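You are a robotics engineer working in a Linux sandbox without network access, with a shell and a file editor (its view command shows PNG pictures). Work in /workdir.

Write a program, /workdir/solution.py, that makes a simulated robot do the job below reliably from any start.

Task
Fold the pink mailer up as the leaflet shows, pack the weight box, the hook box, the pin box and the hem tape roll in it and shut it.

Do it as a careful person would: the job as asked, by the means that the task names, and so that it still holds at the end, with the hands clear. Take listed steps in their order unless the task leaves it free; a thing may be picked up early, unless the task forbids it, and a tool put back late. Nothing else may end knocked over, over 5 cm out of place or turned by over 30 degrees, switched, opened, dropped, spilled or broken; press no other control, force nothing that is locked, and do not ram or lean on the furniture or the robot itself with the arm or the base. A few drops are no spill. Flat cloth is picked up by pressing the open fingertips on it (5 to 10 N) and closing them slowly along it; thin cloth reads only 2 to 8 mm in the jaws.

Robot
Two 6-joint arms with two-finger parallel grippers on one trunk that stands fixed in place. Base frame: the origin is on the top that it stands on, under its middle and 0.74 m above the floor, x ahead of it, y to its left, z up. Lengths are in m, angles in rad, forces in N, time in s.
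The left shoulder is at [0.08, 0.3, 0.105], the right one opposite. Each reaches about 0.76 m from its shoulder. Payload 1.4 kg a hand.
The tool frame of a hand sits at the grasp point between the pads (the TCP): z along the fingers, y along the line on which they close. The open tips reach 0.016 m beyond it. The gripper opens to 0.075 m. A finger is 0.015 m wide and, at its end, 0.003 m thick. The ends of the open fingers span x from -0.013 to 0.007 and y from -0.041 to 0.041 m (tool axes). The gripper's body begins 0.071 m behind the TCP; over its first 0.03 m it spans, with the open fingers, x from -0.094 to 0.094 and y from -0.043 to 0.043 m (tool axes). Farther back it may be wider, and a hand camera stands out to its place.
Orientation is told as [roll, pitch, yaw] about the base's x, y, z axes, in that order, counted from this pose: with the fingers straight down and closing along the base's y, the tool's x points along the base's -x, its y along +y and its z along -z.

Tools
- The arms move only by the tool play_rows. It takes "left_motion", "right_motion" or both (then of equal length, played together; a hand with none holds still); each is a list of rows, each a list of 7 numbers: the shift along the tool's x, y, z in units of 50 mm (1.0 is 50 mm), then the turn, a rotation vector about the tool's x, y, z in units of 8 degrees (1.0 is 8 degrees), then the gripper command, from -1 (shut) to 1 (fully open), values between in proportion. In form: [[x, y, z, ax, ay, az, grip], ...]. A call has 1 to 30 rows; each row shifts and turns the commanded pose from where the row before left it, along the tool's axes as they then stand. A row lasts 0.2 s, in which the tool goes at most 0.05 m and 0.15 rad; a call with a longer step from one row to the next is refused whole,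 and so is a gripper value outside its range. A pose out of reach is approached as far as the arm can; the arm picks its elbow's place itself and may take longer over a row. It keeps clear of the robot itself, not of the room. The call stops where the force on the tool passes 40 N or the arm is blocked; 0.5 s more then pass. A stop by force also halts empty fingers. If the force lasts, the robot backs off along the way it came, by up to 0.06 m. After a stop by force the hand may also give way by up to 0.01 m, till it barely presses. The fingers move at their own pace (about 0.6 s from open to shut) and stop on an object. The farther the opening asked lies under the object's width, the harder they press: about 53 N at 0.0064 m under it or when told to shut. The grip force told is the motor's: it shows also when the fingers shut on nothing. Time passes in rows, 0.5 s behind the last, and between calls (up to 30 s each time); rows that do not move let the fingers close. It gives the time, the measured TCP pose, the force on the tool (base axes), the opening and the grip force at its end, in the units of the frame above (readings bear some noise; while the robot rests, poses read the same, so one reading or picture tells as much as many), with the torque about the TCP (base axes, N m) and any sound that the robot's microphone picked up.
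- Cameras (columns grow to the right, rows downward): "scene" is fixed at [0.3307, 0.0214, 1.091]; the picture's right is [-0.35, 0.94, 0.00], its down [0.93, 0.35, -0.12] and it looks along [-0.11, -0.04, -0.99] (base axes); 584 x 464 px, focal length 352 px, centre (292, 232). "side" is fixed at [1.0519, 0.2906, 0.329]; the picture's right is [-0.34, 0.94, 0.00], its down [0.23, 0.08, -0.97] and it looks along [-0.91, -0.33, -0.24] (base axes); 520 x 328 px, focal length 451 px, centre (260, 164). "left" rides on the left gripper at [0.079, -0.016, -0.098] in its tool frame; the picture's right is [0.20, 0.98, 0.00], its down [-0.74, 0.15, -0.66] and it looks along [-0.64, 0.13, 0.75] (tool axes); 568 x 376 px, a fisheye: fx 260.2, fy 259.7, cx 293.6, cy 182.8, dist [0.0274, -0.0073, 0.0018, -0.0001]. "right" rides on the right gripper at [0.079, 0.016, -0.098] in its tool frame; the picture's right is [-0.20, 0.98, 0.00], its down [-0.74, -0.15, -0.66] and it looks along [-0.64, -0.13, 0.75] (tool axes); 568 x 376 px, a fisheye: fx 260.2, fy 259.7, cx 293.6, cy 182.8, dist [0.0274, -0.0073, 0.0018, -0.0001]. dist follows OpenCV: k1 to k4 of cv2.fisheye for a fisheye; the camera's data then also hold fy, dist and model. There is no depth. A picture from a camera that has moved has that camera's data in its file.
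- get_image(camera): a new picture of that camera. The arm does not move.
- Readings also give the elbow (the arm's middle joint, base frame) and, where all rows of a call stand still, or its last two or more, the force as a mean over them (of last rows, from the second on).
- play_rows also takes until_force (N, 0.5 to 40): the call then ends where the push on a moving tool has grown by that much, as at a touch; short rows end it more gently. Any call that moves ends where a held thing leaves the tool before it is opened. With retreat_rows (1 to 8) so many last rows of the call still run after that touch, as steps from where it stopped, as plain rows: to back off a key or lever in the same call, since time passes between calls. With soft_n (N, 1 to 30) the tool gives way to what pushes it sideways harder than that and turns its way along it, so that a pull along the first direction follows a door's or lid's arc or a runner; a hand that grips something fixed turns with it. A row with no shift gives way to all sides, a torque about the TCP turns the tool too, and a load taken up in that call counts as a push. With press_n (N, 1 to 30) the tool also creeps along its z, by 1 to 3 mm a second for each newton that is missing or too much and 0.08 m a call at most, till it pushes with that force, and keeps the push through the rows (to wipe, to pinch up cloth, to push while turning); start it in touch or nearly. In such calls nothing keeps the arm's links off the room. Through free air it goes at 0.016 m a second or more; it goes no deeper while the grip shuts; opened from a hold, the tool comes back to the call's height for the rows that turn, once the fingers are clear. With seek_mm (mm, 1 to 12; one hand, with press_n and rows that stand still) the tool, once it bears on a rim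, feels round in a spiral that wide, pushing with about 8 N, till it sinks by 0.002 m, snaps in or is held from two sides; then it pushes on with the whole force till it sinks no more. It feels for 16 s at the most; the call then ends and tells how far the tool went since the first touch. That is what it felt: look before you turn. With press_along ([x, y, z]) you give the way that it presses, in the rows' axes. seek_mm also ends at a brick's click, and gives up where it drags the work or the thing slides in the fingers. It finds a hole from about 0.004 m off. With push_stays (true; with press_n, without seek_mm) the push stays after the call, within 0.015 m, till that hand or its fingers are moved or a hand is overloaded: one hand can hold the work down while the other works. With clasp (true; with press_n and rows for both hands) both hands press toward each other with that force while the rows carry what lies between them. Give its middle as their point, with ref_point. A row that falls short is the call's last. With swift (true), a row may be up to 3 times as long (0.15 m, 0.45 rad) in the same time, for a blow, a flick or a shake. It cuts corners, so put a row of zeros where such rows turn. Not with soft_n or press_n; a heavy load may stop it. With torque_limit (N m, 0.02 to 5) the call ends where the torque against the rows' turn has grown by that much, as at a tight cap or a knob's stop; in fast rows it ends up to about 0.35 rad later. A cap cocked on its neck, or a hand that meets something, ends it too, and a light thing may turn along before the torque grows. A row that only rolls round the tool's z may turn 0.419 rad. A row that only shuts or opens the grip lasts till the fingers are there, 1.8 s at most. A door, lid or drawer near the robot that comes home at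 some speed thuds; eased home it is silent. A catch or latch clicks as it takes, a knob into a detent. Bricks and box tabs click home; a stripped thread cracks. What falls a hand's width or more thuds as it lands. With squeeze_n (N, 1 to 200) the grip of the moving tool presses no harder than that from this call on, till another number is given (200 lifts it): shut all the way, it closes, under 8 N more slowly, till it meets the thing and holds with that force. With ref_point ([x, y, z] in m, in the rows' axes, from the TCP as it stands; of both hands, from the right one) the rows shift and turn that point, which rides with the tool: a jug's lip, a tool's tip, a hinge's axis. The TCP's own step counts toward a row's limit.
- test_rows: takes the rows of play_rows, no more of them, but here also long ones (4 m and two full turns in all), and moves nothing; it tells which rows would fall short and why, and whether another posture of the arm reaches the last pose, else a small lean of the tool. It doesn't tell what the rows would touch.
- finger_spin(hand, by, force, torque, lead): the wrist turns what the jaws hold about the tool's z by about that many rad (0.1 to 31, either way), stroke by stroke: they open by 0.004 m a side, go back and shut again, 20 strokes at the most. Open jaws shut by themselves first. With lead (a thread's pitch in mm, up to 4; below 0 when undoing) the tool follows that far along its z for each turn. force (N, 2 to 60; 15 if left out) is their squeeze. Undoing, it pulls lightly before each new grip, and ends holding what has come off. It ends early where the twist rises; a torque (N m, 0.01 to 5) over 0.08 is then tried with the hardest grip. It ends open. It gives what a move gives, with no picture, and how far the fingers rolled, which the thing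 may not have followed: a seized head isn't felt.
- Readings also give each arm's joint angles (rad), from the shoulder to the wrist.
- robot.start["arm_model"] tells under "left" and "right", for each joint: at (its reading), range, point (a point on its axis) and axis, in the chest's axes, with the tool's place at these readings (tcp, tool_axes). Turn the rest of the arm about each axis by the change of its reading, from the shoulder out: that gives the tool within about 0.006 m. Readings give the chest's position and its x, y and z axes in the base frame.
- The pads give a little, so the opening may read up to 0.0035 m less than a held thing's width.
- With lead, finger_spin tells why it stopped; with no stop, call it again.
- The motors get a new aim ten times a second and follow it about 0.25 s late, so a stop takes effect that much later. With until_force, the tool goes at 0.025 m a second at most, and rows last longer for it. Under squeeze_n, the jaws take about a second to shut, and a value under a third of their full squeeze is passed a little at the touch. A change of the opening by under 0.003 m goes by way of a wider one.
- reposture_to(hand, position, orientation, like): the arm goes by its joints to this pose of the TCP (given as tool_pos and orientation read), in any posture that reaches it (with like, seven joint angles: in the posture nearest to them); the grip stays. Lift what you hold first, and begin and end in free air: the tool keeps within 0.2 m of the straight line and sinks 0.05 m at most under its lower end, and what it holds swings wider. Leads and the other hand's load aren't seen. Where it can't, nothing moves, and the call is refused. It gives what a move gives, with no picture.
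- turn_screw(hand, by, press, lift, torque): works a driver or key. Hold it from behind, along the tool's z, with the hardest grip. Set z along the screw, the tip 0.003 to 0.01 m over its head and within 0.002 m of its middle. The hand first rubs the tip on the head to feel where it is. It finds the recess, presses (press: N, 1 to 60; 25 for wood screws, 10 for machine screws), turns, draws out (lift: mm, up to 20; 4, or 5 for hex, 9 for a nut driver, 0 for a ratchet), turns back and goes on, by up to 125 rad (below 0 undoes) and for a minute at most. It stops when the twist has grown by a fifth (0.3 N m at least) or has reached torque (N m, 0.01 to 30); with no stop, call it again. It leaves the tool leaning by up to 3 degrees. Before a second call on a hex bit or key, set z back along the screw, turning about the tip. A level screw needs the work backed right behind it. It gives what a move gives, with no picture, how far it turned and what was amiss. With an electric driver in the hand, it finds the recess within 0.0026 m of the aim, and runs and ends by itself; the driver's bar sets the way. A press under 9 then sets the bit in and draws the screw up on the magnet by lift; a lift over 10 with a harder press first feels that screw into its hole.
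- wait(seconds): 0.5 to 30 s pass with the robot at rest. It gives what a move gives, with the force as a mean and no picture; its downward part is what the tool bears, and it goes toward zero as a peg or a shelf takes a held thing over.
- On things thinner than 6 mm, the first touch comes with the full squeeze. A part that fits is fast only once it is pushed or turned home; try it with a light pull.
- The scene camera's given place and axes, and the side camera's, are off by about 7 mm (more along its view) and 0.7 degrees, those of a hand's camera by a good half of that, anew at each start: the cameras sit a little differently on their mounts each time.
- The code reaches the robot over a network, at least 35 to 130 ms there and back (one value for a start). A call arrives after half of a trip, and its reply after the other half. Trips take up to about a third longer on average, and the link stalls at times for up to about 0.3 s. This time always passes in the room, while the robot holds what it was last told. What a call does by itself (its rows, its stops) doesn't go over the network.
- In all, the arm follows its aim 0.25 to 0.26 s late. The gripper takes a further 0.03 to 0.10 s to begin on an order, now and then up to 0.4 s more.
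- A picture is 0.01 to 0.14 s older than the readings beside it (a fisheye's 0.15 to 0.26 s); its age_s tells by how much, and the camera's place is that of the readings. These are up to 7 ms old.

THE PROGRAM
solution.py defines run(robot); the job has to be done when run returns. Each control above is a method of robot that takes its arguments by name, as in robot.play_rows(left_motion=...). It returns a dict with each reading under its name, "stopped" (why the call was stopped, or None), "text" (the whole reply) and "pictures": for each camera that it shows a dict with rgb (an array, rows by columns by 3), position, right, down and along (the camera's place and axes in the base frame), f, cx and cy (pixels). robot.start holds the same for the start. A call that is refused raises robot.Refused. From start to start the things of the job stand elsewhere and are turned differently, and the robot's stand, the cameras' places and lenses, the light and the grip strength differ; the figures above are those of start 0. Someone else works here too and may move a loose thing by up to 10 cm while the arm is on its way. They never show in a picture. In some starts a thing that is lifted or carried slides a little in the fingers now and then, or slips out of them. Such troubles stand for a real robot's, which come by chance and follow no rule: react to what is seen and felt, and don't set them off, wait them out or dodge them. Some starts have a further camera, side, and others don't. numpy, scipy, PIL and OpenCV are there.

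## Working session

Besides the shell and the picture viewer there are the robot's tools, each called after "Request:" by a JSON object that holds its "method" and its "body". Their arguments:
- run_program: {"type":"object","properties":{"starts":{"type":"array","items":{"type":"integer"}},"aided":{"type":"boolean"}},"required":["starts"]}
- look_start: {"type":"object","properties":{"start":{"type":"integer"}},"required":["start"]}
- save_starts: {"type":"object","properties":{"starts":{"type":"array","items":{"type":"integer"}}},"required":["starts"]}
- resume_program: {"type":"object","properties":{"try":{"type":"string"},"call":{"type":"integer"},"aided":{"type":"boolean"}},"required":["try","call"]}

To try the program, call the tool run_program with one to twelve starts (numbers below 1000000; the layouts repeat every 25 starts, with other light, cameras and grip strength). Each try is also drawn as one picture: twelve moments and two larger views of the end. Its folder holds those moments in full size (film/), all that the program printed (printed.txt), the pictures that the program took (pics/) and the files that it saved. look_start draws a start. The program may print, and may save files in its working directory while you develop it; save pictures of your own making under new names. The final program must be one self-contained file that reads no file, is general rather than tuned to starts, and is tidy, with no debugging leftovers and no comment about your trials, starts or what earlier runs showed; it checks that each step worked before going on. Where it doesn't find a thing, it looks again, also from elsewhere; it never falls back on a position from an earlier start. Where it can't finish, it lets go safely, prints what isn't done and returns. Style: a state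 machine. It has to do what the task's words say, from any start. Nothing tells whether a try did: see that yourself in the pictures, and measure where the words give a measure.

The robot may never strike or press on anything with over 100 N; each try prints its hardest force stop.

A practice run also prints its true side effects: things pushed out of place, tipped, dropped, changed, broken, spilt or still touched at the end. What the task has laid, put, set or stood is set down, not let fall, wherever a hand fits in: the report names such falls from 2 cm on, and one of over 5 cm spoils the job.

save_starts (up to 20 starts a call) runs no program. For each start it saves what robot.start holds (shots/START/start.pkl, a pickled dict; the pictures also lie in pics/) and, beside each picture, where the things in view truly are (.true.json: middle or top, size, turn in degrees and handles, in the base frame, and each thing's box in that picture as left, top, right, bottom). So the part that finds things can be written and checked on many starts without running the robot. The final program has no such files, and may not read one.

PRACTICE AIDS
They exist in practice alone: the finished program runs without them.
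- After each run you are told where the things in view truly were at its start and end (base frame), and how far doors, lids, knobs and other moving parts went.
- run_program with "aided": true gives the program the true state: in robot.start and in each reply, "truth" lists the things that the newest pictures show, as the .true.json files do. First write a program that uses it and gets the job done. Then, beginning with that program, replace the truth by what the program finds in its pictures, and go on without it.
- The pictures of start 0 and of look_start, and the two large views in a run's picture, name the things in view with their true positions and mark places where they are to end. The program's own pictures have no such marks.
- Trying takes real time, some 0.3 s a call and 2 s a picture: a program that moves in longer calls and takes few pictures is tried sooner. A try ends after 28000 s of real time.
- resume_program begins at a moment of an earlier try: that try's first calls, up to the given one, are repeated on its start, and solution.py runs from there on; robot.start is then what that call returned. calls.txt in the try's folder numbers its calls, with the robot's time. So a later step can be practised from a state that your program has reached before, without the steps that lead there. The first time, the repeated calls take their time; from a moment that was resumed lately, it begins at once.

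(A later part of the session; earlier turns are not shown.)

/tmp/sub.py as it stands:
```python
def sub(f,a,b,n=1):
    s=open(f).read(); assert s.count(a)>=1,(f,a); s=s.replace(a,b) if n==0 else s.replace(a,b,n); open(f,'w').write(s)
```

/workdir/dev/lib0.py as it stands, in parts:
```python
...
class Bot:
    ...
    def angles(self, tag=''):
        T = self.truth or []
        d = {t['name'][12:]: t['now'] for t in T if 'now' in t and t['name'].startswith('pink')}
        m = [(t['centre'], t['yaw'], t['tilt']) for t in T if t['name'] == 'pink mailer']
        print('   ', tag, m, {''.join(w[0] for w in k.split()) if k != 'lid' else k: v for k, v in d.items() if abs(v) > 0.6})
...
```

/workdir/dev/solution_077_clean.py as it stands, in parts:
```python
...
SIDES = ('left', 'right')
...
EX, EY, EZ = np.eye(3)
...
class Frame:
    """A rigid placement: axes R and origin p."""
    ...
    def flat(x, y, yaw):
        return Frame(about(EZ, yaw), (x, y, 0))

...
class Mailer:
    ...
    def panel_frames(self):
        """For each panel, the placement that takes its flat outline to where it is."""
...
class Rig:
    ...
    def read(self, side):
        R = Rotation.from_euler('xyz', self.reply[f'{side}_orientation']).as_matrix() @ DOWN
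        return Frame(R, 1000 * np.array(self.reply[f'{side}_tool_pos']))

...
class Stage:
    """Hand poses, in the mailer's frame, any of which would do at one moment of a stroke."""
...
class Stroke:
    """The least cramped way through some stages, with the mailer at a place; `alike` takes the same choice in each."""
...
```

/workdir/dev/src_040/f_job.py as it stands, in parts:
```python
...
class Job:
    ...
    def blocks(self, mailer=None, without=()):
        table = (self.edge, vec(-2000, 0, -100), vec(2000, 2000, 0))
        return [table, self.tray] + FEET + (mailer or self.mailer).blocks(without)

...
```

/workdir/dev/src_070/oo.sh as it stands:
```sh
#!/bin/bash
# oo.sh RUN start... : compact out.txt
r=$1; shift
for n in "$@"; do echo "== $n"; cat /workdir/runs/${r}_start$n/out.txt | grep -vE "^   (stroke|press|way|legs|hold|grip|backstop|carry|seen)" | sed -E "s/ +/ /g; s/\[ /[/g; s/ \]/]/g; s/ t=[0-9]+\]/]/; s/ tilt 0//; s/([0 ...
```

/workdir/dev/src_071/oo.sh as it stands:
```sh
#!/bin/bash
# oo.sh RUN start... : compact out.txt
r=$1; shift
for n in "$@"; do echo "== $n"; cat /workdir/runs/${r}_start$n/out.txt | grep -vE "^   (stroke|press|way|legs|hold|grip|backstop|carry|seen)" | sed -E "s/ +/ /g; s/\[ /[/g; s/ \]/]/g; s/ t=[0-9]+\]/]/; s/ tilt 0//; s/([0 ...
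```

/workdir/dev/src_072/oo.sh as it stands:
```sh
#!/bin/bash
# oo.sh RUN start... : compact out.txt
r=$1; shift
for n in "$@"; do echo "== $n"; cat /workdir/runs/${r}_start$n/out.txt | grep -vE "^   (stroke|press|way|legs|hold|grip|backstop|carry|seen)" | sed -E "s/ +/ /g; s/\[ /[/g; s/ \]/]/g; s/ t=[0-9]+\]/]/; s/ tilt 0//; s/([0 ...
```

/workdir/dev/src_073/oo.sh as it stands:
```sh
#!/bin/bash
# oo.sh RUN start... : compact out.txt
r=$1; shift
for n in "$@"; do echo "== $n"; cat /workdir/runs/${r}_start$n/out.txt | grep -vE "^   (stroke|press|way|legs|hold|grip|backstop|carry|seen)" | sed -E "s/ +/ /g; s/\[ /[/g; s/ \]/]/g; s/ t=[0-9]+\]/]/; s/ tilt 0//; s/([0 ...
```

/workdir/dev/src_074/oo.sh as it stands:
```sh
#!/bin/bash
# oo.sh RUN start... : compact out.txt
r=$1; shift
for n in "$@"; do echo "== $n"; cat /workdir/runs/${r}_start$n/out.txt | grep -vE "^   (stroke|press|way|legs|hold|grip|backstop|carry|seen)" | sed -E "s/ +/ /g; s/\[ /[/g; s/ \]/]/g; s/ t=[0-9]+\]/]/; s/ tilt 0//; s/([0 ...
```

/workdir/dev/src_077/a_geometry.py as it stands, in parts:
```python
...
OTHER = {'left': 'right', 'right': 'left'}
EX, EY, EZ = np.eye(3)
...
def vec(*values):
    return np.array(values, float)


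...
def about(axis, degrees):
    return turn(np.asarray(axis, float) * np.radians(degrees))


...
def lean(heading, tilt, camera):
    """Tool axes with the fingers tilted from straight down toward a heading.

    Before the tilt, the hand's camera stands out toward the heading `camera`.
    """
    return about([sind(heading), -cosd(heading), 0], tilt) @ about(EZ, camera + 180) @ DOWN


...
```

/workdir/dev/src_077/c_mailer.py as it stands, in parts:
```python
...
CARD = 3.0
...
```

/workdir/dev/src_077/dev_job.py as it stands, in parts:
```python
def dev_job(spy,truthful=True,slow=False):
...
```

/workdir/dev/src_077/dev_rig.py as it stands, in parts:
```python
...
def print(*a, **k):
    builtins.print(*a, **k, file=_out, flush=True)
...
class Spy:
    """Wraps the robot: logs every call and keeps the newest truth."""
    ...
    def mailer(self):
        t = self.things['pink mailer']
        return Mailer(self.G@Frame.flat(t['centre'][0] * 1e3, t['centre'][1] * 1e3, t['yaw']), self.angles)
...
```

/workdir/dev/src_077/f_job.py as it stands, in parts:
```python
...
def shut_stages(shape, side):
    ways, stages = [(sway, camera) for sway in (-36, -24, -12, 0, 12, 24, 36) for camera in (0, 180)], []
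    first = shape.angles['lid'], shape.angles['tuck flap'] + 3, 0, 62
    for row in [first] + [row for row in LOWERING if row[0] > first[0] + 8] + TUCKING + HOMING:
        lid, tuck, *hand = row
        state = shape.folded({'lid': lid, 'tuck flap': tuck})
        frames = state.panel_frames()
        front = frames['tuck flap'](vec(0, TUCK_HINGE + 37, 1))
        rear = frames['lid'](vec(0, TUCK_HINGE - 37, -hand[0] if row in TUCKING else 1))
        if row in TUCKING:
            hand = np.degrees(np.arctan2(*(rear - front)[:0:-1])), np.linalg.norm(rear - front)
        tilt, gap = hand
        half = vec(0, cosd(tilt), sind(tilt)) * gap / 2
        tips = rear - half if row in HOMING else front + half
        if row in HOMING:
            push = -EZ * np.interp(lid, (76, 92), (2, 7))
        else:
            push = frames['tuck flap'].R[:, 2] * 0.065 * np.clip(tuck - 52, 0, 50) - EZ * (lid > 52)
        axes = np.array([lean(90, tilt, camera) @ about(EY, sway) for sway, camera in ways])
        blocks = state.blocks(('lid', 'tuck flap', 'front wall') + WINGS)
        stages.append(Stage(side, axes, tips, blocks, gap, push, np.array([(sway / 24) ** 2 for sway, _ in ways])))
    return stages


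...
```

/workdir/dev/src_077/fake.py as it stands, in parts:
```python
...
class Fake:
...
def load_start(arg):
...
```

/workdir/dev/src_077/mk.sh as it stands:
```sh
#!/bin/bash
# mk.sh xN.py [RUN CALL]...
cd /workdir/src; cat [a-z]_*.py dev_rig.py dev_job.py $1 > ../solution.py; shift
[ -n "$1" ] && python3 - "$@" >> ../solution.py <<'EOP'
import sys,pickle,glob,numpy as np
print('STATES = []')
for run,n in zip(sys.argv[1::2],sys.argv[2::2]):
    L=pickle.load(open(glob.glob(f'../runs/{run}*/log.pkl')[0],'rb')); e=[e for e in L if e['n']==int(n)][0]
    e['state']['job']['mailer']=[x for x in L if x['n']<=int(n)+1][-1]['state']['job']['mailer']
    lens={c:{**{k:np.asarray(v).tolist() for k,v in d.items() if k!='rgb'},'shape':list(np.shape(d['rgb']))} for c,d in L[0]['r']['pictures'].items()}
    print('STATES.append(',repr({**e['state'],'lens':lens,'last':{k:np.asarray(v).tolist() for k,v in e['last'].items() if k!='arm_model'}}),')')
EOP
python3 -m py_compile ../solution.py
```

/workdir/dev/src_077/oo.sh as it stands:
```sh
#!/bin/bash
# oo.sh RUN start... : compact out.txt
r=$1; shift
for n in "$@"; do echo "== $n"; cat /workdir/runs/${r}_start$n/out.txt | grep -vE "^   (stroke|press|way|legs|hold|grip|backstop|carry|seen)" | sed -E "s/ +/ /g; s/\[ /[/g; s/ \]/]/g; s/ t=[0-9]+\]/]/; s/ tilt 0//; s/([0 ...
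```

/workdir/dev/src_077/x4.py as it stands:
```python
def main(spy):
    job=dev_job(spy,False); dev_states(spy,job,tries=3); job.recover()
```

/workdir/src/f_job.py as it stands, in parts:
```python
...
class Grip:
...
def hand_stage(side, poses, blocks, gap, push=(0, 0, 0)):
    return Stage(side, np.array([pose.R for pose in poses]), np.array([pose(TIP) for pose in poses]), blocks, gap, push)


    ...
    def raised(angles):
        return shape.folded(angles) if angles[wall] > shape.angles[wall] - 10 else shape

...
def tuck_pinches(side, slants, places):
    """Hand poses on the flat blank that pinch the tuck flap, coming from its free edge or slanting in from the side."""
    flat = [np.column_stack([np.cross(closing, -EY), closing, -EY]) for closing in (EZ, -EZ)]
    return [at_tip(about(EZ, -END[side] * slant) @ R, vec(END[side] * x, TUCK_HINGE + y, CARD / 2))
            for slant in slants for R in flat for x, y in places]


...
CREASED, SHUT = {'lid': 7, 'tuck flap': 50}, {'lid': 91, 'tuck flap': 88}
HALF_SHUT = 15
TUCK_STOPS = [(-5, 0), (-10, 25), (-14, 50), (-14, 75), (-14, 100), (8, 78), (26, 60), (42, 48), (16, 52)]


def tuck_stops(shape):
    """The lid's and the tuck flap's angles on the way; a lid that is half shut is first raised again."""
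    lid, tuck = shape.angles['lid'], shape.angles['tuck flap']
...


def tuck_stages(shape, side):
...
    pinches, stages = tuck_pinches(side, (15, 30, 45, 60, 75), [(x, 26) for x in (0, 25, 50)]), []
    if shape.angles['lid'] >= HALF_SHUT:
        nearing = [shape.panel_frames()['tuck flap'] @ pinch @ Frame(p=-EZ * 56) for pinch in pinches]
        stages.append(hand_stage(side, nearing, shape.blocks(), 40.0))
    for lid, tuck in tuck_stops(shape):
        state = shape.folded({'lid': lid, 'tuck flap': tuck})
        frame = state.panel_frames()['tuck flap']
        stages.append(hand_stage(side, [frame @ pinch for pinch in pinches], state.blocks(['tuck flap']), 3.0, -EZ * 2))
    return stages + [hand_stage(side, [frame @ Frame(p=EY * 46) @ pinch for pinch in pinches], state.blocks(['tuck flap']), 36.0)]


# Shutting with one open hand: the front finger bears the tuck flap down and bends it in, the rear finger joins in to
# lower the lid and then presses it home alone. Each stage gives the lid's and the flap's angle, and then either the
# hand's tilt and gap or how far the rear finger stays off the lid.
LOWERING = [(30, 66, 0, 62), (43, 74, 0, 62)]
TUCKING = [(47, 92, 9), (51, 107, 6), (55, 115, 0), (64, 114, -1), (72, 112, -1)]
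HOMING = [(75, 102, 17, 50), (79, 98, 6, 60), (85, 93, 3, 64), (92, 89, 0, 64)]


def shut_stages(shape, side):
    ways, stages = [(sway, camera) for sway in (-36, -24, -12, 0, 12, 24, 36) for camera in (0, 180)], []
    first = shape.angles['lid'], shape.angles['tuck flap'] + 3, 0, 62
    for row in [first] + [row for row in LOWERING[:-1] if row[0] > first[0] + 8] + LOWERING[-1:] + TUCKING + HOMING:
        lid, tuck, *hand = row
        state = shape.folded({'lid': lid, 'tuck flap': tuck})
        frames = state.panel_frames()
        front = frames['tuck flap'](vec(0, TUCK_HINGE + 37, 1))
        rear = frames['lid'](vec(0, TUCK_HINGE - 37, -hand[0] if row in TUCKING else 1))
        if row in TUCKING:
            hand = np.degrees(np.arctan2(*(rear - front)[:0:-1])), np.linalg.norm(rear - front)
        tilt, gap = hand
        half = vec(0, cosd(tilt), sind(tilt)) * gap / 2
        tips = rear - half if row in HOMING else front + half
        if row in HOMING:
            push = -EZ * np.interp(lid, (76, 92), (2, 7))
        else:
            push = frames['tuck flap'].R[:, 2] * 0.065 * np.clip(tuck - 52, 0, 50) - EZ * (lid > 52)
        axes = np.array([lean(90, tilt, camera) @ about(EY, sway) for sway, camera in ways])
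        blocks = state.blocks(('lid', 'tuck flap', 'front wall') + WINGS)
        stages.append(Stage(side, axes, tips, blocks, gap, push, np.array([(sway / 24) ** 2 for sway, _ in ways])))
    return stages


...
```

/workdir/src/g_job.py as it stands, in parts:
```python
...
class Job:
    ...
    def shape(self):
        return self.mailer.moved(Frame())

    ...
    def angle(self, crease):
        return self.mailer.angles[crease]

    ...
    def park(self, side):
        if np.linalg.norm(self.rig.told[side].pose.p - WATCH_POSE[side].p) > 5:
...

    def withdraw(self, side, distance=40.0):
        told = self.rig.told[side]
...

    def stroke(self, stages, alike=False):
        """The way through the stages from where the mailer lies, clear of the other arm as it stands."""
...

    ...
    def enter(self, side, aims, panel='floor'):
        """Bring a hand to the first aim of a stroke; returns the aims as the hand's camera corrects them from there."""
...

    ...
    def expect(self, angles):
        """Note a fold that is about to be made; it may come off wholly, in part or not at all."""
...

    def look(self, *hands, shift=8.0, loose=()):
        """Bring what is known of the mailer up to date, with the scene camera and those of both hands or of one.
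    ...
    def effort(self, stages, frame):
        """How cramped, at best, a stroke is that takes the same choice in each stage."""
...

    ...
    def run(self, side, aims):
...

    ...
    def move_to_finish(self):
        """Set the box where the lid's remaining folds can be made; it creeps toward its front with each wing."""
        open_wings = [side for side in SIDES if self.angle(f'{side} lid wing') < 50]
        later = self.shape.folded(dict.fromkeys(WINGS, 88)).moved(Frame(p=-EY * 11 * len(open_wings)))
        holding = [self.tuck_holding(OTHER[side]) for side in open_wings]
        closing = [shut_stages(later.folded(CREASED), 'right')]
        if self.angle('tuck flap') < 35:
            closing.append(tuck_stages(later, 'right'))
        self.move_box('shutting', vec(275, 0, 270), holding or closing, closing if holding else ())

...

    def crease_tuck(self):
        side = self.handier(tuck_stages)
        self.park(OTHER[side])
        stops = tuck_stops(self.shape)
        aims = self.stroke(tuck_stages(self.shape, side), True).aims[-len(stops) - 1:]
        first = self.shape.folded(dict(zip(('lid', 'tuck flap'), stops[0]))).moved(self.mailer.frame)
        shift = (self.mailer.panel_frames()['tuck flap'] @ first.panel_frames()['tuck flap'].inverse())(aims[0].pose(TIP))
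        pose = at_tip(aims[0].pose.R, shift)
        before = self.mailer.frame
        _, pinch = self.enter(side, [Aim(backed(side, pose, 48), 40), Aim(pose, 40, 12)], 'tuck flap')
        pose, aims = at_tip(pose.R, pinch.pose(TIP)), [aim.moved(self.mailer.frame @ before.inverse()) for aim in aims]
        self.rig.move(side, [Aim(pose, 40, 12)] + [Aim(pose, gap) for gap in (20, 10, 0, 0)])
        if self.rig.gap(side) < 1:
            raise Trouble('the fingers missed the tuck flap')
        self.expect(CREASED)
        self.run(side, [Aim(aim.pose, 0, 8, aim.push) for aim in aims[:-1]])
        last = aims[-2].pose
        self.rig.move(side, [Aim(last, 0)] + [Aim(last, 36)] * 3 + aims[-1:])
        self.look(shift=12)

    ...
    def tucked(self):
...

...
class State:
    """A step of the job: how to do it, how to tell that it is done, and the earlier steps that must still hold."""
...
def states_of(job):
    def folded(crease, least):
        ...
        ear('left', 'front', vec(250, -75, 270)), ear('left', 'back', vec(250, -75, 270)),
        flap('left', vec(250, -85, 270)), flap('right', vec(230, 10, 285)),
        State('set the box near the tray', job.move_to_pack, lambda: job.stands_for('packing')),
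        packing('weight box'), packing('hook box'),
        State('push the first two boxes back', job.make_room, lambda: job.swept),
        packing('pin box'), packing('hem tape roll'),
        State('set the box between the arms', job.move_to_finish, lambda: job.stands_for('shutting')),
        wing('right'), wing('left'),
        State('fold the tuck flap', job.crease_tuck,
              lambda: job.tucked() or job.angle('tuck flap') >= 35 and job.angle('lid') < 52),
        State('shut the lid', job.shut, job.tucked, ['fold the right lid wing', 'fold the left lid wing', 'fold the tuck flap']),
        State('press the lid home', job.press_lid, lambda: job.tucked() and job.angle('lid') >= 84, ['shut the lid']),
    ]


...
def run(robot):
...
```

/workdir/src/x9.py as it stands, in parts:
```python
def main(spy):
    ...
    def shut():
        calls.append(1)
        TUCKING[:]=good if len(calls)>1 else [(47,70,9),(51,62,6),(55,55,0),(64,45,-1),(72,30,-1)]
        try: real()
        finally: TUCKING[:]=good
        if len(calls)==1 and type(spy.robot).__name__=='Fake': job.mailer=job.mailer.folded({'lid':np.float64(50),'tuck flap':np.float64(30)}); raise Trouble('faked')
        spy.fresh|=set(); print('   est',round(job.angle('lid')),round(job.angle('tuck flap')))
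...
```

View /workdir/runs/078_start118/film.png

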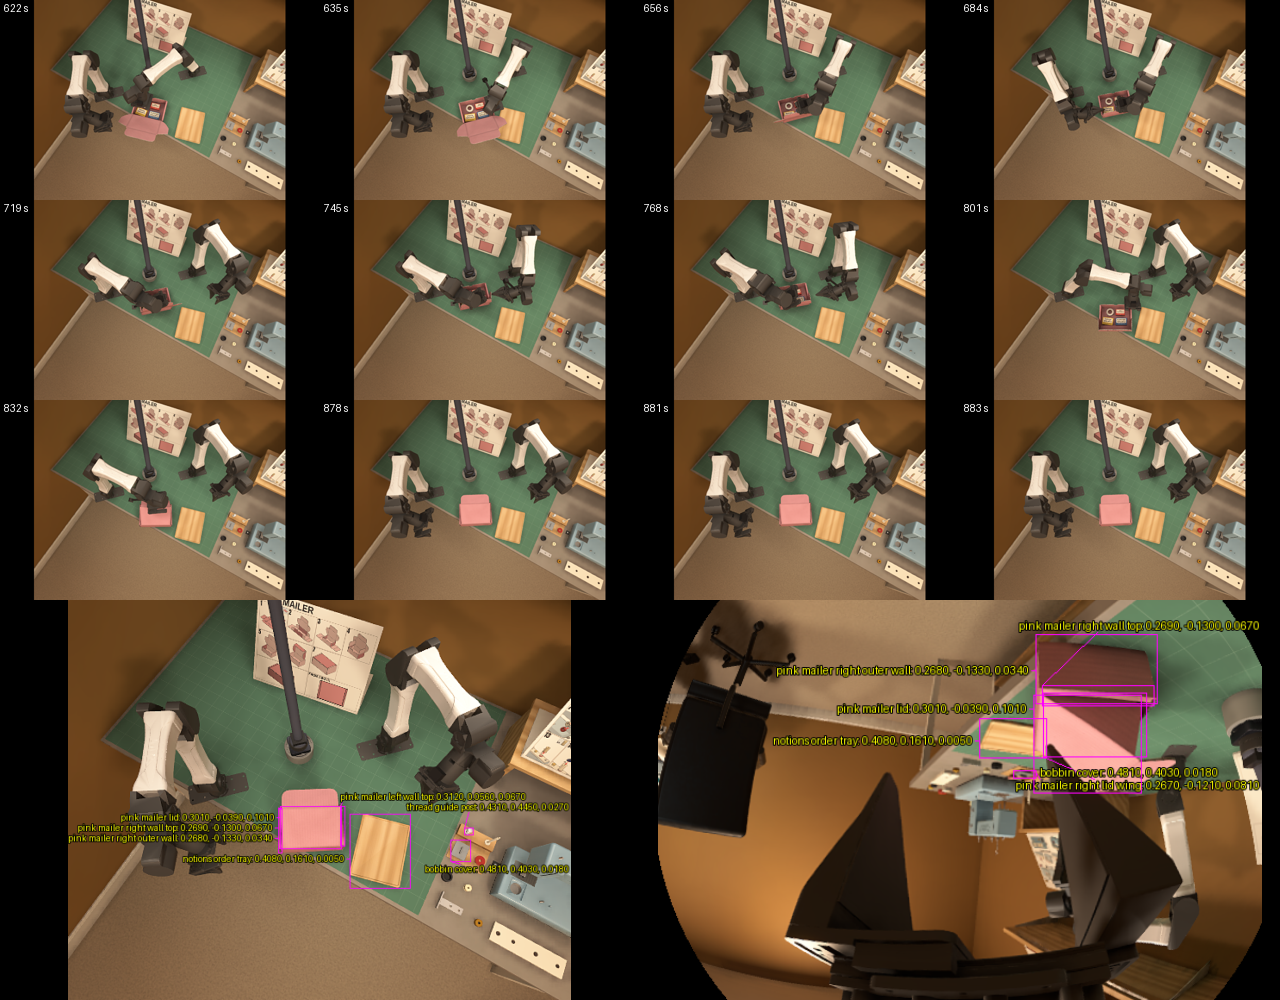

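```bash
cd /workdir/src; python3 - <<'E'
import sys
sys.path.insert(0,'/tmp')
from sub import sub
sub('f_job.py',"""    \"\"\"The lid's and the tuck flap's angles on the way; a lid that is half shut is first raised again.\"\"\"
    lid, tuck = shape.angles['lid'], shape.angles['tuck flap']
    return TUCK_STOPS if lid < HALF_SHUT else [(lid, tuck), (lid / 2 - 7, max(tuck, 50))] + TUCK_STOPS[3:]
""","""    \"\"\"The lid's and the tuck flap's angles on the way; a half shut lid is first raised. The fingers never point upward.\"\"\"
    lid, tuck = shape.angles['lid'], shape.angles['tuck flap']
    return TUCK_STOPS if lid < HALF_SHUT else [(lid, min(tuck, 80 - lid)), (lid / 2 - 7, 45)] + TUCK_STOPS[3:]
""")
sub('f_job.py',"""    if shape.angles['lid'] >= HALF_SHUT:
        nearing = [shape.panel_frames()['tuck flap'] @ pinch @ Frame(p=-EZ * 56) for pinch in pinches]
        stages.append(hand_stage(side, nearing, shape.blocks(), 40.0))
    for lid, tuck in tuck_stops(shape):
        state = shape.folded({'lid': lid, 'tuck flap': tuck})
        frame = state.panel_frames()['tuck flap']
""","""    for lid, tuck in tuck_stops(shape):
        state = shape.folded({'lid': lid, 'tuck flap': tuck})
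        frame = state.panel_frames()['tuck flap']
        if not stages and lid >= HALF_SHUT:
            stages.append(hand_stage(side, [frame @ pinch @ Frame(p=-EZ * 56) for pinch in pinches], state.blocks(), 40.0))
""")
sub('g_job.py',"""        if self.angle('tuck flap') < 35:
            closing""","""        if not self.creased():
            closing""")
sub('g_job.py',"""    def crease_tuck(self):""","""    def creased(self):
        \"\"\"Whether the tuck flap is bent far enough, and still high enough, to be led in.\"\"\"
        return self.tucked() or self.angle('tuck flap') >= 35 and self.angle('lid') < 48

    def crease_tuck(self):""")
sub('g_job.py',"""        State('fold the tuck flap', job.crease_tuck,
              lambda: job.tucked() or job.angle('tuck flap') >= 35 and job.angle('lid') < 52),
""","""        State('fold the tuck flap', job.crease_tuck, job.creased),
""")
sub('x9.py',"""np.float64(50),'tuck flap':np.float64(30)""","""np.float64(58),'tuck flap':np.float64(44)""")
E
./mk.sh x4.py; OMP_NUM_THREADS=1 timeout 60 python3 fake.py 078:596 | cut -c1-150; ./mk.sh x9.py; for n in 8@18 4@18; do (OMP_NUM_THREADS=1 timeout 40 python3 fake.py $n > /tmp/fake_$n.txt 2>&1 &) ; done; sleep 13; for n in 8 4; do echo == $n; cut -c1-130 /tmp/fake_$n@18.txt | sed -n '/faked/,$p' | grep -v '@'; done; ./mk.sh x9.py 074_start118 399
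```

```text
fold the tuck flap
   @ 18 596 878
   handier {'left': 207.0, 'right': 19.0}
   stroke right 19 12 4 0 0 0 0 1 3 0 0 82>32 c-58 | 73>34 c-60 | 69>36 c-61 | 86>32 c-57 | 89>32 c-57 | 74>34 c-60
shut the lid
   @ 19 606 898
   handier {'left': 339.0, 'right': 15.0}
   stroke right 15 4 1 1 1 1 1 1 1 1 1 1 1 24>77 c-102 | 25>59 c-99 | 30>42 c-95 | 32>37 c-93 | 37>29 c-90 | 43>24 c-87 | 29>43 c-95 | 25>64 c-100 | 2
   backstop 8 0 6 60>-117 c144
LEFT []
078:596 robot time 940 cpu 1.8 tests 0
== 8
  faked
fold the tuck flap
   handier {'left': 835.0, 'right': inf}
   station 16 43 [335. -40.] 255 [27, 3]
   handle [155.0, 175.0, 396.0]
   way 18
   legs 619.0 [('left', '0>0 c-90', [-94.0, 25.0, 32.0], 7)]
   stroke right 3 3 0 0 0 0 0 0 0 0 0 82>30 c-60 | 73>32 c-62 | 69>34 c-64 | 86>30 c-60 | 89>30 c-60 | 74>32 c-62
shut the lid
   handier {'left': 451.0, 'right': 27.0}
   stroke right 27 2 2 2 2 2 2 2 2 2 2 2 2 36>75 c-105 | 37>63 c-99 | 40>52 c-92 | 41>47 c-89 | 45>40 c-85 | 49>35 c-81 | 39>53 c-
   backstop 15 1 10 36>-105 c116 | 60>-119 c127
   est 91 88
LEFT []
press the lid home
   stroke right 0 0 0 12>75 c-105
   est 91 88
  [613 t=743] END [127, -141] 45.0 tilt 0 
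== 4
  faked
fold the tuck flap
   handier {'left': 216.0, 'right': 16.0}
   stroke right 16 3 4 0 0 0 0 1 8 0 0 82>45 c-45 | 73>47 c-47 | 69>49 c-49 | 86>45 c-45 | 89>45 c-45 | 74>47 c-47
shut the lid
   handier {'left': 227.0, 'right': 27.0}
   stroke right 27 2 2 2 2 2 2 2 2 2 2 2 2 36>89 c-90 | 37>78 c-84 | 40>67 c-77 | 41>62 c-74 | 45>55 c-70 | 49>50 c-66 | 39>68 c-7
   backstop 1 0 1 48>-126 c-108
   est 91 88
LEFT []
press the lid home
   stroke right 0 0 0 12>89 c-90
   est 91 88
  [527 t=705] END [233, 35] 45.0 tilt 0 
[ WARN:0@0.711] global loadsave.cpp:1617 imencodeWithMetadata Unsupported depth image for selected encoder is fallbacked to CV_8U.
```

Request:
{"method": "resume_program", "body": {"try": "074_start118", "call": 399, "aided": true}}

```text
start 118: the program ran to its end; ended at 962 s after 270 calls; force stops 0; side effects: none; picture: runs/079_start118/film.png
truly, at the start (base frame, m): pink mailer middle [0.092, -0.106, 0.002], turned 45.0 degrees; weight box middle [0.344, 0.152, 0.014], turned -26.0 degrees; pink mailer inside top [0.089, -0.103, 0.003], turned 45.0 degrees; hook box middle [0.432, 0.101, 0.015], turned -33.0 degrees; pin box middle [0.383, 0.219, 0.014], turned -28.0 degrees; hem tape roll middle [0.472, 0.169, 0.015], turned -30.0 degrees; bobbin cover middle [0.481, 0.403, 0.018], turned 45.0 degrees; thread guide post middle [0.431, 0.445, 0.027], turned 45.0 degrees; notions order tray middle [0.408, 0.16, 0.005], turned -30.0 degrees; bobbin case middle [0.544, 0.332, 0.007], turned 45.0 degrees; pin rack middle [0.484, 0.442, 0.009], turned 45.0 degrees; spool felt middle [0.528, 0.45, 0.015], turned 45.0 degrees; spool pin middle [0.481, 0.495, 0.051], turned 45.0 degrees; wound bobbin middle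 [0.594, 0.382, 0.006], turned 45.0 degrees; hem guide middle [0.629, 0.31, 0.008], turned 45.0 degrees; pink mailer right front ear middle [0.247, -0.086, 0.002], turned to -0.0 degrees (shut 90.0, open 0.0)
truly, at the end (base frame, m): pink mailer middle [0.184, -0.019, 0.002], turned -92.0 degrees; weight box middle [0.22, 0.015, 0.012], turned -92.0 degrees; pin box middle [0.16, 0.011, 0.012], turned -93.0 degrees; notions order tray middle [0.408, 0.161, 0.005], turned -31.0 degrees; thread guide post middle [0.431, 0.445, 0.027], turned 45.0 degrees; bobbin cover middle [0.481, 0.403, 0.018], turned 45.0 degrees; pink mailer right wall top middle [0.181, -0.114, 0.067], turned to 87.4 degrees (shut 90.0, open 0.0); pink mailer right lid wing middle [0.177, -0.106, 0.081], turned to 88.3 degrees (shut 90.0, open 0.0); pink mailer right outer wall middle [0.181, -0.117, 0.034], turned to 89.6 degrees (shut 90.0, open 0.0); pink mailer left wall top middle [0.188, 0.076, 0.067], turned to 80.0 degrees (shut 90.0, open 0.0); pin rack middle [0.484, 0.442, 0.009], turned 45.0 degrees; bobbin case middle [0.544, 0.332, 0.007], turned 45.0 degrees; pink mailer left lid wing middle [0.184, 0.069, 0.081], turned to 88.3 degrees (shut 90.0, open 0.0); spool pin middle [0.481, 0.495, 0.051], turned 45.0 degrees; pink mailer left outer wall middle [0.188, 0.08, 0.034], turned to 89.7 degrees (shut 90.0, open 0.0); pink mailer left inner wall middle [0.188, 0.073, 0.036], turned to 99.3 degrees (shut 90.0, open 0.0)
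truly, parts that move: pink mailer right front ear turns from 90 (shut) to 0 (open) degrees: -0 at the start, -0 to 90.7 on the way, 89.5 at the end; pink mailer right wall top turns from 90 (shut) to 0 (open) degrees: 80 at the start, 80 to 87.4 on the way, 87.4 at the end; pink mailer front wall turns from 90 (shut) to 0 (open) degrees: 86.2 at the start, 86.1 to 87 on the way, 87 at the end; pink mailer right inner wall turns from 90 (shut) to 0 (open) degrees: 99.3 at the start, 91.9 to 99.3 on the way, 91.9 at the end; pink mailer right outer wall turns from 90 (shut) to 0 (open) degrees: 89.6 at the start, 89.6 to 90.2 on the way, 89.6 at the end; pink mailer back wall turns from 90 (shut) to 0 (open) degrees: 88.3 at the start, 88.1 to 91.2 on the way, 91.2 at the end; pink mailer right lid wing turns from 90 (shut) to 0 (open) degrees: 1.1 at the start, 1 to 152.2 on the way, 88.3 at the end; pink mailer left wall top turns from 90 (shut) to 0 (open) degrees: 80.1 at the start, 79.4 to 80.1 on the way, 80 at the end
```

```bash
cd /workdir/src; ./oo.sh 079 118 >/dev/null; sed -n '/^fold the tuck/,$p' /workdir/runs/079_start118/out.txt | sed -E "s/'(rwt|lwt|liw|riw)': -?[0-9]+,? ?//g" | cut -c1-200; ls /workdir/runs/079_start118/pics | grep png | tail -60 | tr '\n' ' '
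```

```text
fold the tuck flap
   @ 18 573 834
  [577 t=839] {'rlw': 13, } [208, -19] -92.0 tilt 0 lid=-20 tf=19
   handier {'left': 558.0, 'right': 340.0}
   stroke right 340 0 0 0 0 1 1 6 311 0 20 45>93 c-96 | 47>74 c-77 | 55>58 c-61 | 70>47 c-50 | 87>43 c-46 | 90>43 c-46 | 74>45 c-48
  [581 t=847] {'rlw': 13} [208, -19] -92.0 tilt 0 
  [590 t=863] {'rlw': 13, } [202, -20] -90.0 tilt 0 lid=6 tf=49
shut the lid
   @ 19 590 863
   handier {'left': 219.0, 'right': 14.0}
   stroke right 14 3 1 1 1 1 1 1 1 1 1 1 1 24>91 c-88 | 24>94 c-89 | 24>98 c-90 | 25>106 c-92 | 24>99 c-90 | 24>98 c-90 | 29>57 c-81 | 25>77 c-86 | 24>84 c-87 | 24>91 c-88
  [595 t=873] {'rlw': 13, } [202, -20] -90.0 tilt 0 
  [599 t=876] {'rlw': 11, } [202, -20] -90.0 tilt 0 lid=41 tf=70
   backstop 1 0 1 48>-125 c113
  [602 t=880] {'llw': -8, 'rlw': 11, } [202, -20] -90.0 tilt 0 
  [623 t=909] {'llw': -9, 'rlw': 10, } [191, -20] -90.0 tilt 0 lid=74 tf=40
   in ['shut']
  the tuck flap has not gone in
  [630 t=916] {'llw': -11, 'rlw': 11, } [191, -20] -90.0 tilt 0 lid=55
  [635 t=922] {'llw': -12, 'rlw': 9, } [191, -20] -90.0 tilt 0 
fold the tuck flap
   @ 18 635 922
   handier {'left': inf, 'right': inf}
   station 32 46 [315. -60.] 270 [28, 7]
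   handle [182.0, 155.0, 377.0]
   way 20
   legs 605.0 [('right', '15>-90 c-90', [94.0, 25.0, 32.0], 8)]
  [638 t=929] {'llw': -12, 'rlw': 9, } [191, -20] -90.0 tilt 0 lid=60
   in ['handier', 'move_to_finish', 'move_box', 'bring', 'take_hold']
  the fingers missed the right outer wall
  [645 t=936] {'llw': -12, 'rlw': 9, } [189, -20] -91.0 tilt 0 rwt=87 riw=92
  [649 t=941] {'llw': -14, } [189, -20] -91.0 tilt 0 
fold the tuck flap
   @ 18 649 941
   handier {'left': inf, 'right': inf}
   station 45 50 [315. -60.] 270 [28, 10]
   handle [172.0, 136.0, 241.0]
   way 19
   legs 579.0 [('right', '15>-90 c-90', [94.0, 25.0, 32.0], 9)]
  [652 t=948] {'llw': -13, } [189, -20] -91.0 tilt 0 
   in ['handier', 'move_to_finish', 'move_box', 'bring', 'take_hold']
  the fingers missed the right outer wall
  [659 t=955] {'llw': -11, } [184, -19] -92.0 tilt 0 
  [663 t=960] {'llw': -13, } [184, -19] -92.0 tilt 0 
LEFT ['fold the tuck flap']
  [663 t=960] END [184, -19] -92.0 tilt 0 fw=87 bw=91 lid=56 tf=37 lfe=90 lbe=90 low=90 lwt=80 liw=99 llw=88 rfe=90 rbe=90 row=90 rwt=87 riw=92 rlw=88
     [('weig', [-35, 35, 12], 0), ('hook', [49, 41, 13], 0), ('pin ', [-29, -25, 12], 0), ('hem ', [39, -18, 13], 0)]
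  [666 t=960] {'llw': -13, } [184, -19] -92.0 tilt 0 
  [669 t=960] {'llw': -13, } [184, -19] -92.0 tilt 0 
586_scene.png 587_left.png 588_right.png 591_scene.png 592_left.png 595_scene.png 596_left.png 600_scene.png 601_left.png 608_scene.png 609_left.png 617_scene.png 618_left.png 619_right.png 621_scene.png 622_left.png 623_right.png 626_scene.png 627_right.png 634_scene.png 635_left.png 636_right.png 640_scene.png 641_right.png 643_scene.png 644_left.png 645_right.png 647_scene.png 648_left.png 667_scene.png 668_left.png 669_right.png 674_scene.png 675_left.png 676_right.png 679_scene.png 680_left.png 681_right.png 683_scene.png 684_right.png 689_scene.png 690_left.png 691_right.png 693_scene.png 694_left.png 695_right.png 697_scene.png 698_right.png 703_scene.png 704_left.png 705_right.png 707_scene.png 708_left.png 709_right.png 710_scene.png 711_left.png 712_right.png 713_scene.png 714_left.png 715_right.png 
```

View /workdir/runs/079_start118/film.png

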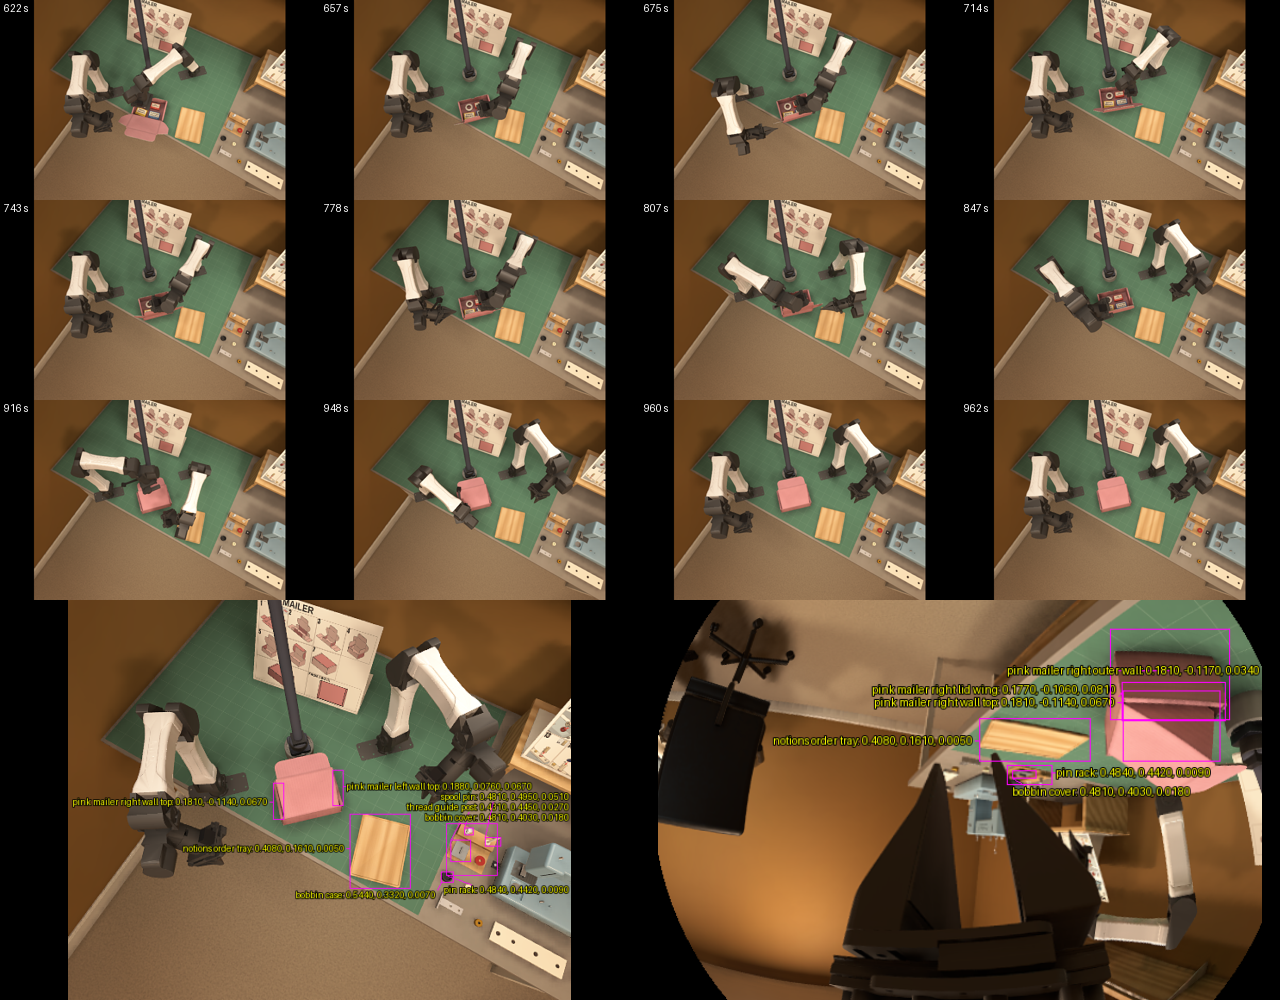

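```bash
cd /workdir/src; python3 - <<'E'
import sys
sys.path.insert(0,'/tmp')
from sub import sub
sub('f_job.py',"""    \"\"\"The lid's and the tuck flap's angles on the way; a half shut lid is first raised. The fingers never point upward.\"\"\"
    lid, tuck = shape.angles['lid'], shape.angles['tuck flap']
    return TUCK_STOPS if lid < HALF_SHUT else [(lid, min(tuck, 80 - lid)), (lid / 2 - 7, 45)] + TUCK_STOPS[3:]
""","""    \"\"\"The lid's and the tuck flap's angles on the way; a half shut lid is raised again with the flap held level.\"\"\"
    lid = shape.angles['lid']
    return TUCK_STOPS if lid < HALF_SHUT else [(angle, 89 - angle) for angle in (lid, lid / 2 - 6, -12, 20)]
""")
sub('f_job.py',"""    pinches, stages = tuck_pinches(side, (15, 30, 45, 60, 75), [(x, 26) for x in (0, 25, 50)]), []
""","""    pinches, stages = tuck_pinches(side, range(15, 76, 15), [(x, 26) for x in (0, 25, 50)]), []
    if shape.angles['lid'] >= HALF_SHUT:
        pinches += tuck_pinches(side, range(75, 136, 15), [(60, 28)])
""")
E
./mk.sh x4.py; cat > /tmp/feas.py <<'E'
import sys; sys.argv=['x']
src=open('/workdir/src/fake.py').read().split("if __name__")[0]; exec(src)
f=Fake(load_start('078:596')); job=dev_job(Spy(f),False)
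sh=job.shape.folded({'lid':55,'tuck flap':40})
for x,y,a in [(222,-57,-90),(196,-57,-92),(232,4,-90),(233,1,-93),(244,1,-95),(261,-2,-89),(251,-61,-90),(212,-62,-86),(237,14,-92),(212,4,-90),(191,-20,-90),(290,-37,-103),(252,4,-116)]:
    F=Frame.flat(x,y,a); out=[]
    for s in SIDES:
        try: k=Stroke(job.rig,tuck_stages(sh,s),F,job.room,None,True); out.append(f'{s} {k.cost:.0f} {k.note}')
        except Trouble: out.append(f'{s} inf')
    print(x,y,a,' || '.join(out))
E
OMP_NUM_THREADS=1 python3 /tmp/feas.py 2>&1 | cut -c1-200
```

```text
222 -57 -90 left 269 125 39 22 31 22 30 91>-104 c164 || right inf
196 -57 -92 left 15933 4396 6601 233 94 141 4469 88>-32 c-121 || right inf
232 4 -90 left 5283 1128 2665 3 0 2 1484 89>-45 c45 || right 7502 1745 3698 5 0 3 2052 89>45 c-45
233 1 -93 left 2921 524 1582 1 0 1 813 89>-48 c42 || right 10261 2989 4714 6 0 3 2549 89>42 c-48
244 1 -95 left 3244 1006 1589 0 0 0 648 88>-35 c55 || right 3510 933 1845 1 0 1 730 89>40 c-50
261 -2 -89 left 214 133 39 10 12 10 11 90>-89 c-179 | 90>-89 c-178 | 90>-89 c-179 || right 510 334 162 1 0 1 12 88>31 c-59
251 -61 -90 left 107 57 11 9 10 9 11 90>-90 c-180 || right inf
212 -62 -86 left 161 20 39 21 29 22 30 91>-100 c168 || right inf
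237 14 -92 left 11983 4287 4952 89 0 49 2607 88>-32 c58 || right 4705 1036 2455 1 0 1 1211 89>43 c-47
212 4 -90 left inf || right inf
191 -20 -90 left inf || right inf
290 -37 -103 left 21 2 0 0 18 0 0 89>-88 c-177 || right 73 62 7 1 1 1 1 89>32 c-58
252 4 -116 left 233 47 16 25 113 29 2 89>-86 c-175 || right 3407 1889 1074 45 172 47 179 89>49 c-41
```

```bash
cd /workdir/src; grep -n 'TUCK_HINGE *[,=]\|TUCK_END\|TUCK_HINGE =' *.py | grep -v '^x\|^t\|^v' | head -5; grep -n "'tuck flap'" c_mailer.py; python3 - <<'E'
import sys,re
sys.path.insert(0,'/tmp')
from sub import sub
s=open('f_job.py').read()
a=s.index("HALF_SHUT = 15"); b=s.index("# Shutting with one open hand")
new='''TUCK_STOPS = [(-5, 0), (-10, 25), (-14, 50), (-14, 75), (-14, 100), (8, 78), (26, 60), (42, 48), (16, 52)]


def tuck_stops(shape):
    """The lid's and the tuck flap's angles on the way; a flap that is bent already is pinched as it stands."""
    lid, tuck = shape.angles['lid'], shape.angles['tuck flap']
    return TUCK_STOPS if lid < 0 or lid + tuck < 20 else [(lid, tuck)] + TUCK_STOPS[2:]


def tuck_stages(shape, side):
    """Stages in which a pinch creases the tuck flap, then draws the lid and its wings down."""
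    pinches, stages = tuck_pinches(side, (15, 30, 45, 60, 75), [(x, 26) for x in (0, 25, 50)]), []
    for lid, tuck in tuck_stops(shape):
        state = shape.folded({'lid': lid, 'tuck flap': tuck})
        frame = state.panel_frames()['tuck flap']
        stages.append(hand_stage(side, [frame @ pinch for pinch in pinches], state.blocks(['tuck flap']), 3.0, -EZ * 2))
    return stages + [hand_stage(side, [frame @ Frame(p=EY * 46) @ pinch for pinch in pinches], state.blocks(['tuck flap']), 36.0)]


def reopening_stages(shape, side):
    """Stages in which the shut fingers reach under the tuck flap's free edge and lead a half shut lid back up."""
    ways = list(product((0, 12, 24, 36), range(-48, 49, 12), range(0, 360, 90), (-40, 0, 40)))
    axes = np.array([about(EY, sway) @ lean(90, tilt, camera) for tilt, sway, camera, _ in ways])
    bias = np.array([(36 - tilt) / (2 if camera % 180 else 6) + (sway / 24) ** 2 for tilt, sway, camera, _ in ways])
    places = np.outer([x for *_, x in ways], EX)

    def at_edge(lid, away):
        state = shape.folded({'lid': lid})
        edge = state.panel_frames()['tuck flap'](vec(0, TUCK_EDGE, CARD))
        return Stage(side, axes, edge + places + axes[:, :, 2] * 24 - EY * away, state.blocks(['tuck flap']), bias=bias)

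    first = shape.angles['lid']
    return [at_edge(first, 24)] + [at_edge(lid, 6) for lid in np.linspace(first, -24, 7)] + [at_edge(12, 30)]


'''
open('f_job.py','w').write(s[:a]+new+s[b:])
sub('g_job.py',"""        aims = self.stroke(tuck_stages(self.shape, side), True).aims[-len(stops) - 1:]
""","""        aims = self.stroke(tuck_stages(self.shape, side), True).aims
""")
sub('g_job.py',"""        stops = tuck_stops(self.shape)
""","")
sub('g_job.py',"""stops[0]))""","""tuck_stops(self.shape)[0]))""")
sub('g_job.py',"""    def creased(self):
        \"\"\"Whether the tuck flap is bent far enough, and still high enough, to be led in.\"\"\"
        return self.tucked() or self.angle('tuck flap') >= 35 and self.angle('lid') < 48
""","""    def reopen(self):
        side = min(SIDES, key=lambda side: self.effort(reopening_stages(self.shape, side), self.mailer.frame))
        self.park(OTHER[side])
        _, *aims = self.enter(side, self.stroke(reopening_stages(self.shape, side), True).aims)
        self.expect({'lid': 12})
        self.run(side, aims)
        self.withdraw(side, 50)
        self.look(shift=20, loose=['tuck flap'])
""")
sub('g_job.py',"""        if not self.creased():
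            closing""","""        if self.angle('tuck flap') < 35:
            closing""")
sub('g_job.py',"""        State('fold the tuck flap', job.crease_tuck, job.creased),
""","""        State('raise the lid again', job.reopen, lambda: job.tucked() or job.angle('lid') < 34),
        State('fold the tuck flap', job.crease_tuck, folded('tuck flap', 35)),
""")
sub('g_job.py',"""job.tucked, ['fold the right lid wing', 'fold the left lid wing', 'fold the tuck flap']),""","""job.tucked,
              ['fold the right lid wing', 'fold the left lid wing', 'raise the lid again', 'fold the tuck flap']),""")
sub('f_job.py',"""[row for row in LOWERING[:-1] if row[0] > first[0] + 8] + LOWERING[-1:] + TUCKING""","""[row for row in LOWERING if row[0] > first[0] + 8] + TUCKING""")
E
head -16 a_geometry.py; sed -n 1,50p c_mailer.py | cut -c1-150
```

```text
c_mailer.py:10:LID_HINGE, TUCK_HINGE = 129.3, 254.0
45:        'tuck flap': Panel(symmetric([(80, TUCK_HINGE), (80, 288), (77, 300), (69, 309), (57, 312)]),
"""Fold the pink mailer, pack the four sewing notions into it and shut it.

Lengths are in millimetres and converted only where the robot is called.
"""
import re
from contextlib import suppress

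import cv2
import numpy as np
from scipy.spatial.transform import Rotation

SIDES = ('left', 'right')
OTHER = {'left': 'right', 'right': 'left'}
EX, EY, EZ = np.eye(3)
DOWN = np.diag([-1.0, 1.0, -1.0])



# ---------------------------------------------------------------- the mailer
# Its frame: the origin under the floor's middle, x along the front wall, y toward the lid.

CARD = 3.0
HALF_LENGTH, HALF_WIDTH = 98.0, 64.0
EAR_HINGE, WING_HINGE = 95.0, 87.0
TOP_HINGE, INNER_HINGE, FLAP_END = 163.5, 170.5, 233.0
LID_HINGE, TUCK_HINGE = 129.3, 254.0
END = {'left': -1, 'right': 1}


class Panel:
    """A piece of card: its outline on the flat blank and the crease that carries it."""

    def __init__(self, outline, parent=None, hinge=(0, 0), outward=(1, 0)):
        self.outline = np.column_stack([np.array(outline, float), np.full(len(outline), CARD / 2)])
        self.rim = np.vstack([np.linspace(a, b, int(np.linalg.norm(b - a) / 30) + 1, endpoint=False)
                              for a, b in zip(self.outline, np.roll(self.outline, -1, 0))])
        self.parent = parent
        self.hinge = vec(*hinge, CARD / 2)
        self.outward = vec(*outward, 0)
        self.axis = np.cross(self.outward, EZ)
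        self.low, self.high = self.outline.min(0) - EZ * CARD / 2, self.outline.max(0) + EZ * CARD / 2


def rectangle(x0, x1, y0, y1):
    return [(x0, y0), (x1, y0), (x1, y1), (x0, y1)]


def symmetric(half):
    return half + [(-x, y) for x, y in reversed(half)]


def cut_blank():
    panels = {
        'floor': Panel(rectangle(-HALF_LENGTH, HALF_LENGTH, -HALF_WIDTH, HALF_WIDTH)),
        'front wall': Panel(symmetric([(EAR_HINGE, -HALF_WIDTH), (EAR_HINGE, -128.5), (10.5, -128.5), (8.5, -122),
                                       (3.5, -118.5)]), 'floor', (0, -HALF_WIDTH), (0, -1)),
        'back wall': Panel(rectangle(-EAR_HINGE, EAR_HINGE, HALF_WIDTH, LID_HINGE),
                           'floor', (0, HALF_WIDTH), (0, 1)),
        'lid': Panel(rectangle(-WING_HINGE, WING_HINGE, LID_HINGE, TUCK_HINGE),
                     'back wall', (0, LID_HINGE), (0, 1)),
        'tuck flap': Panel(symmetric([(80, TUCK_HINGE), (80, 288), (77, 300), (69, 309), (57, 312)]),
                           'lid', (0, TUCK_HINGE), (0, 1)),
    }
    ear = [(EAR_HINGE, 67.5), (152, 67.5), (152, 111), (128, 126), (EAR_HINGE, 127)]
    wing = [(WING_HINGE, 131), (97, 135), (107, 142), (118, 154), (137, 186), (137, 228), (WING_HINGE, 247)]
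    for side, s in END.items():
```

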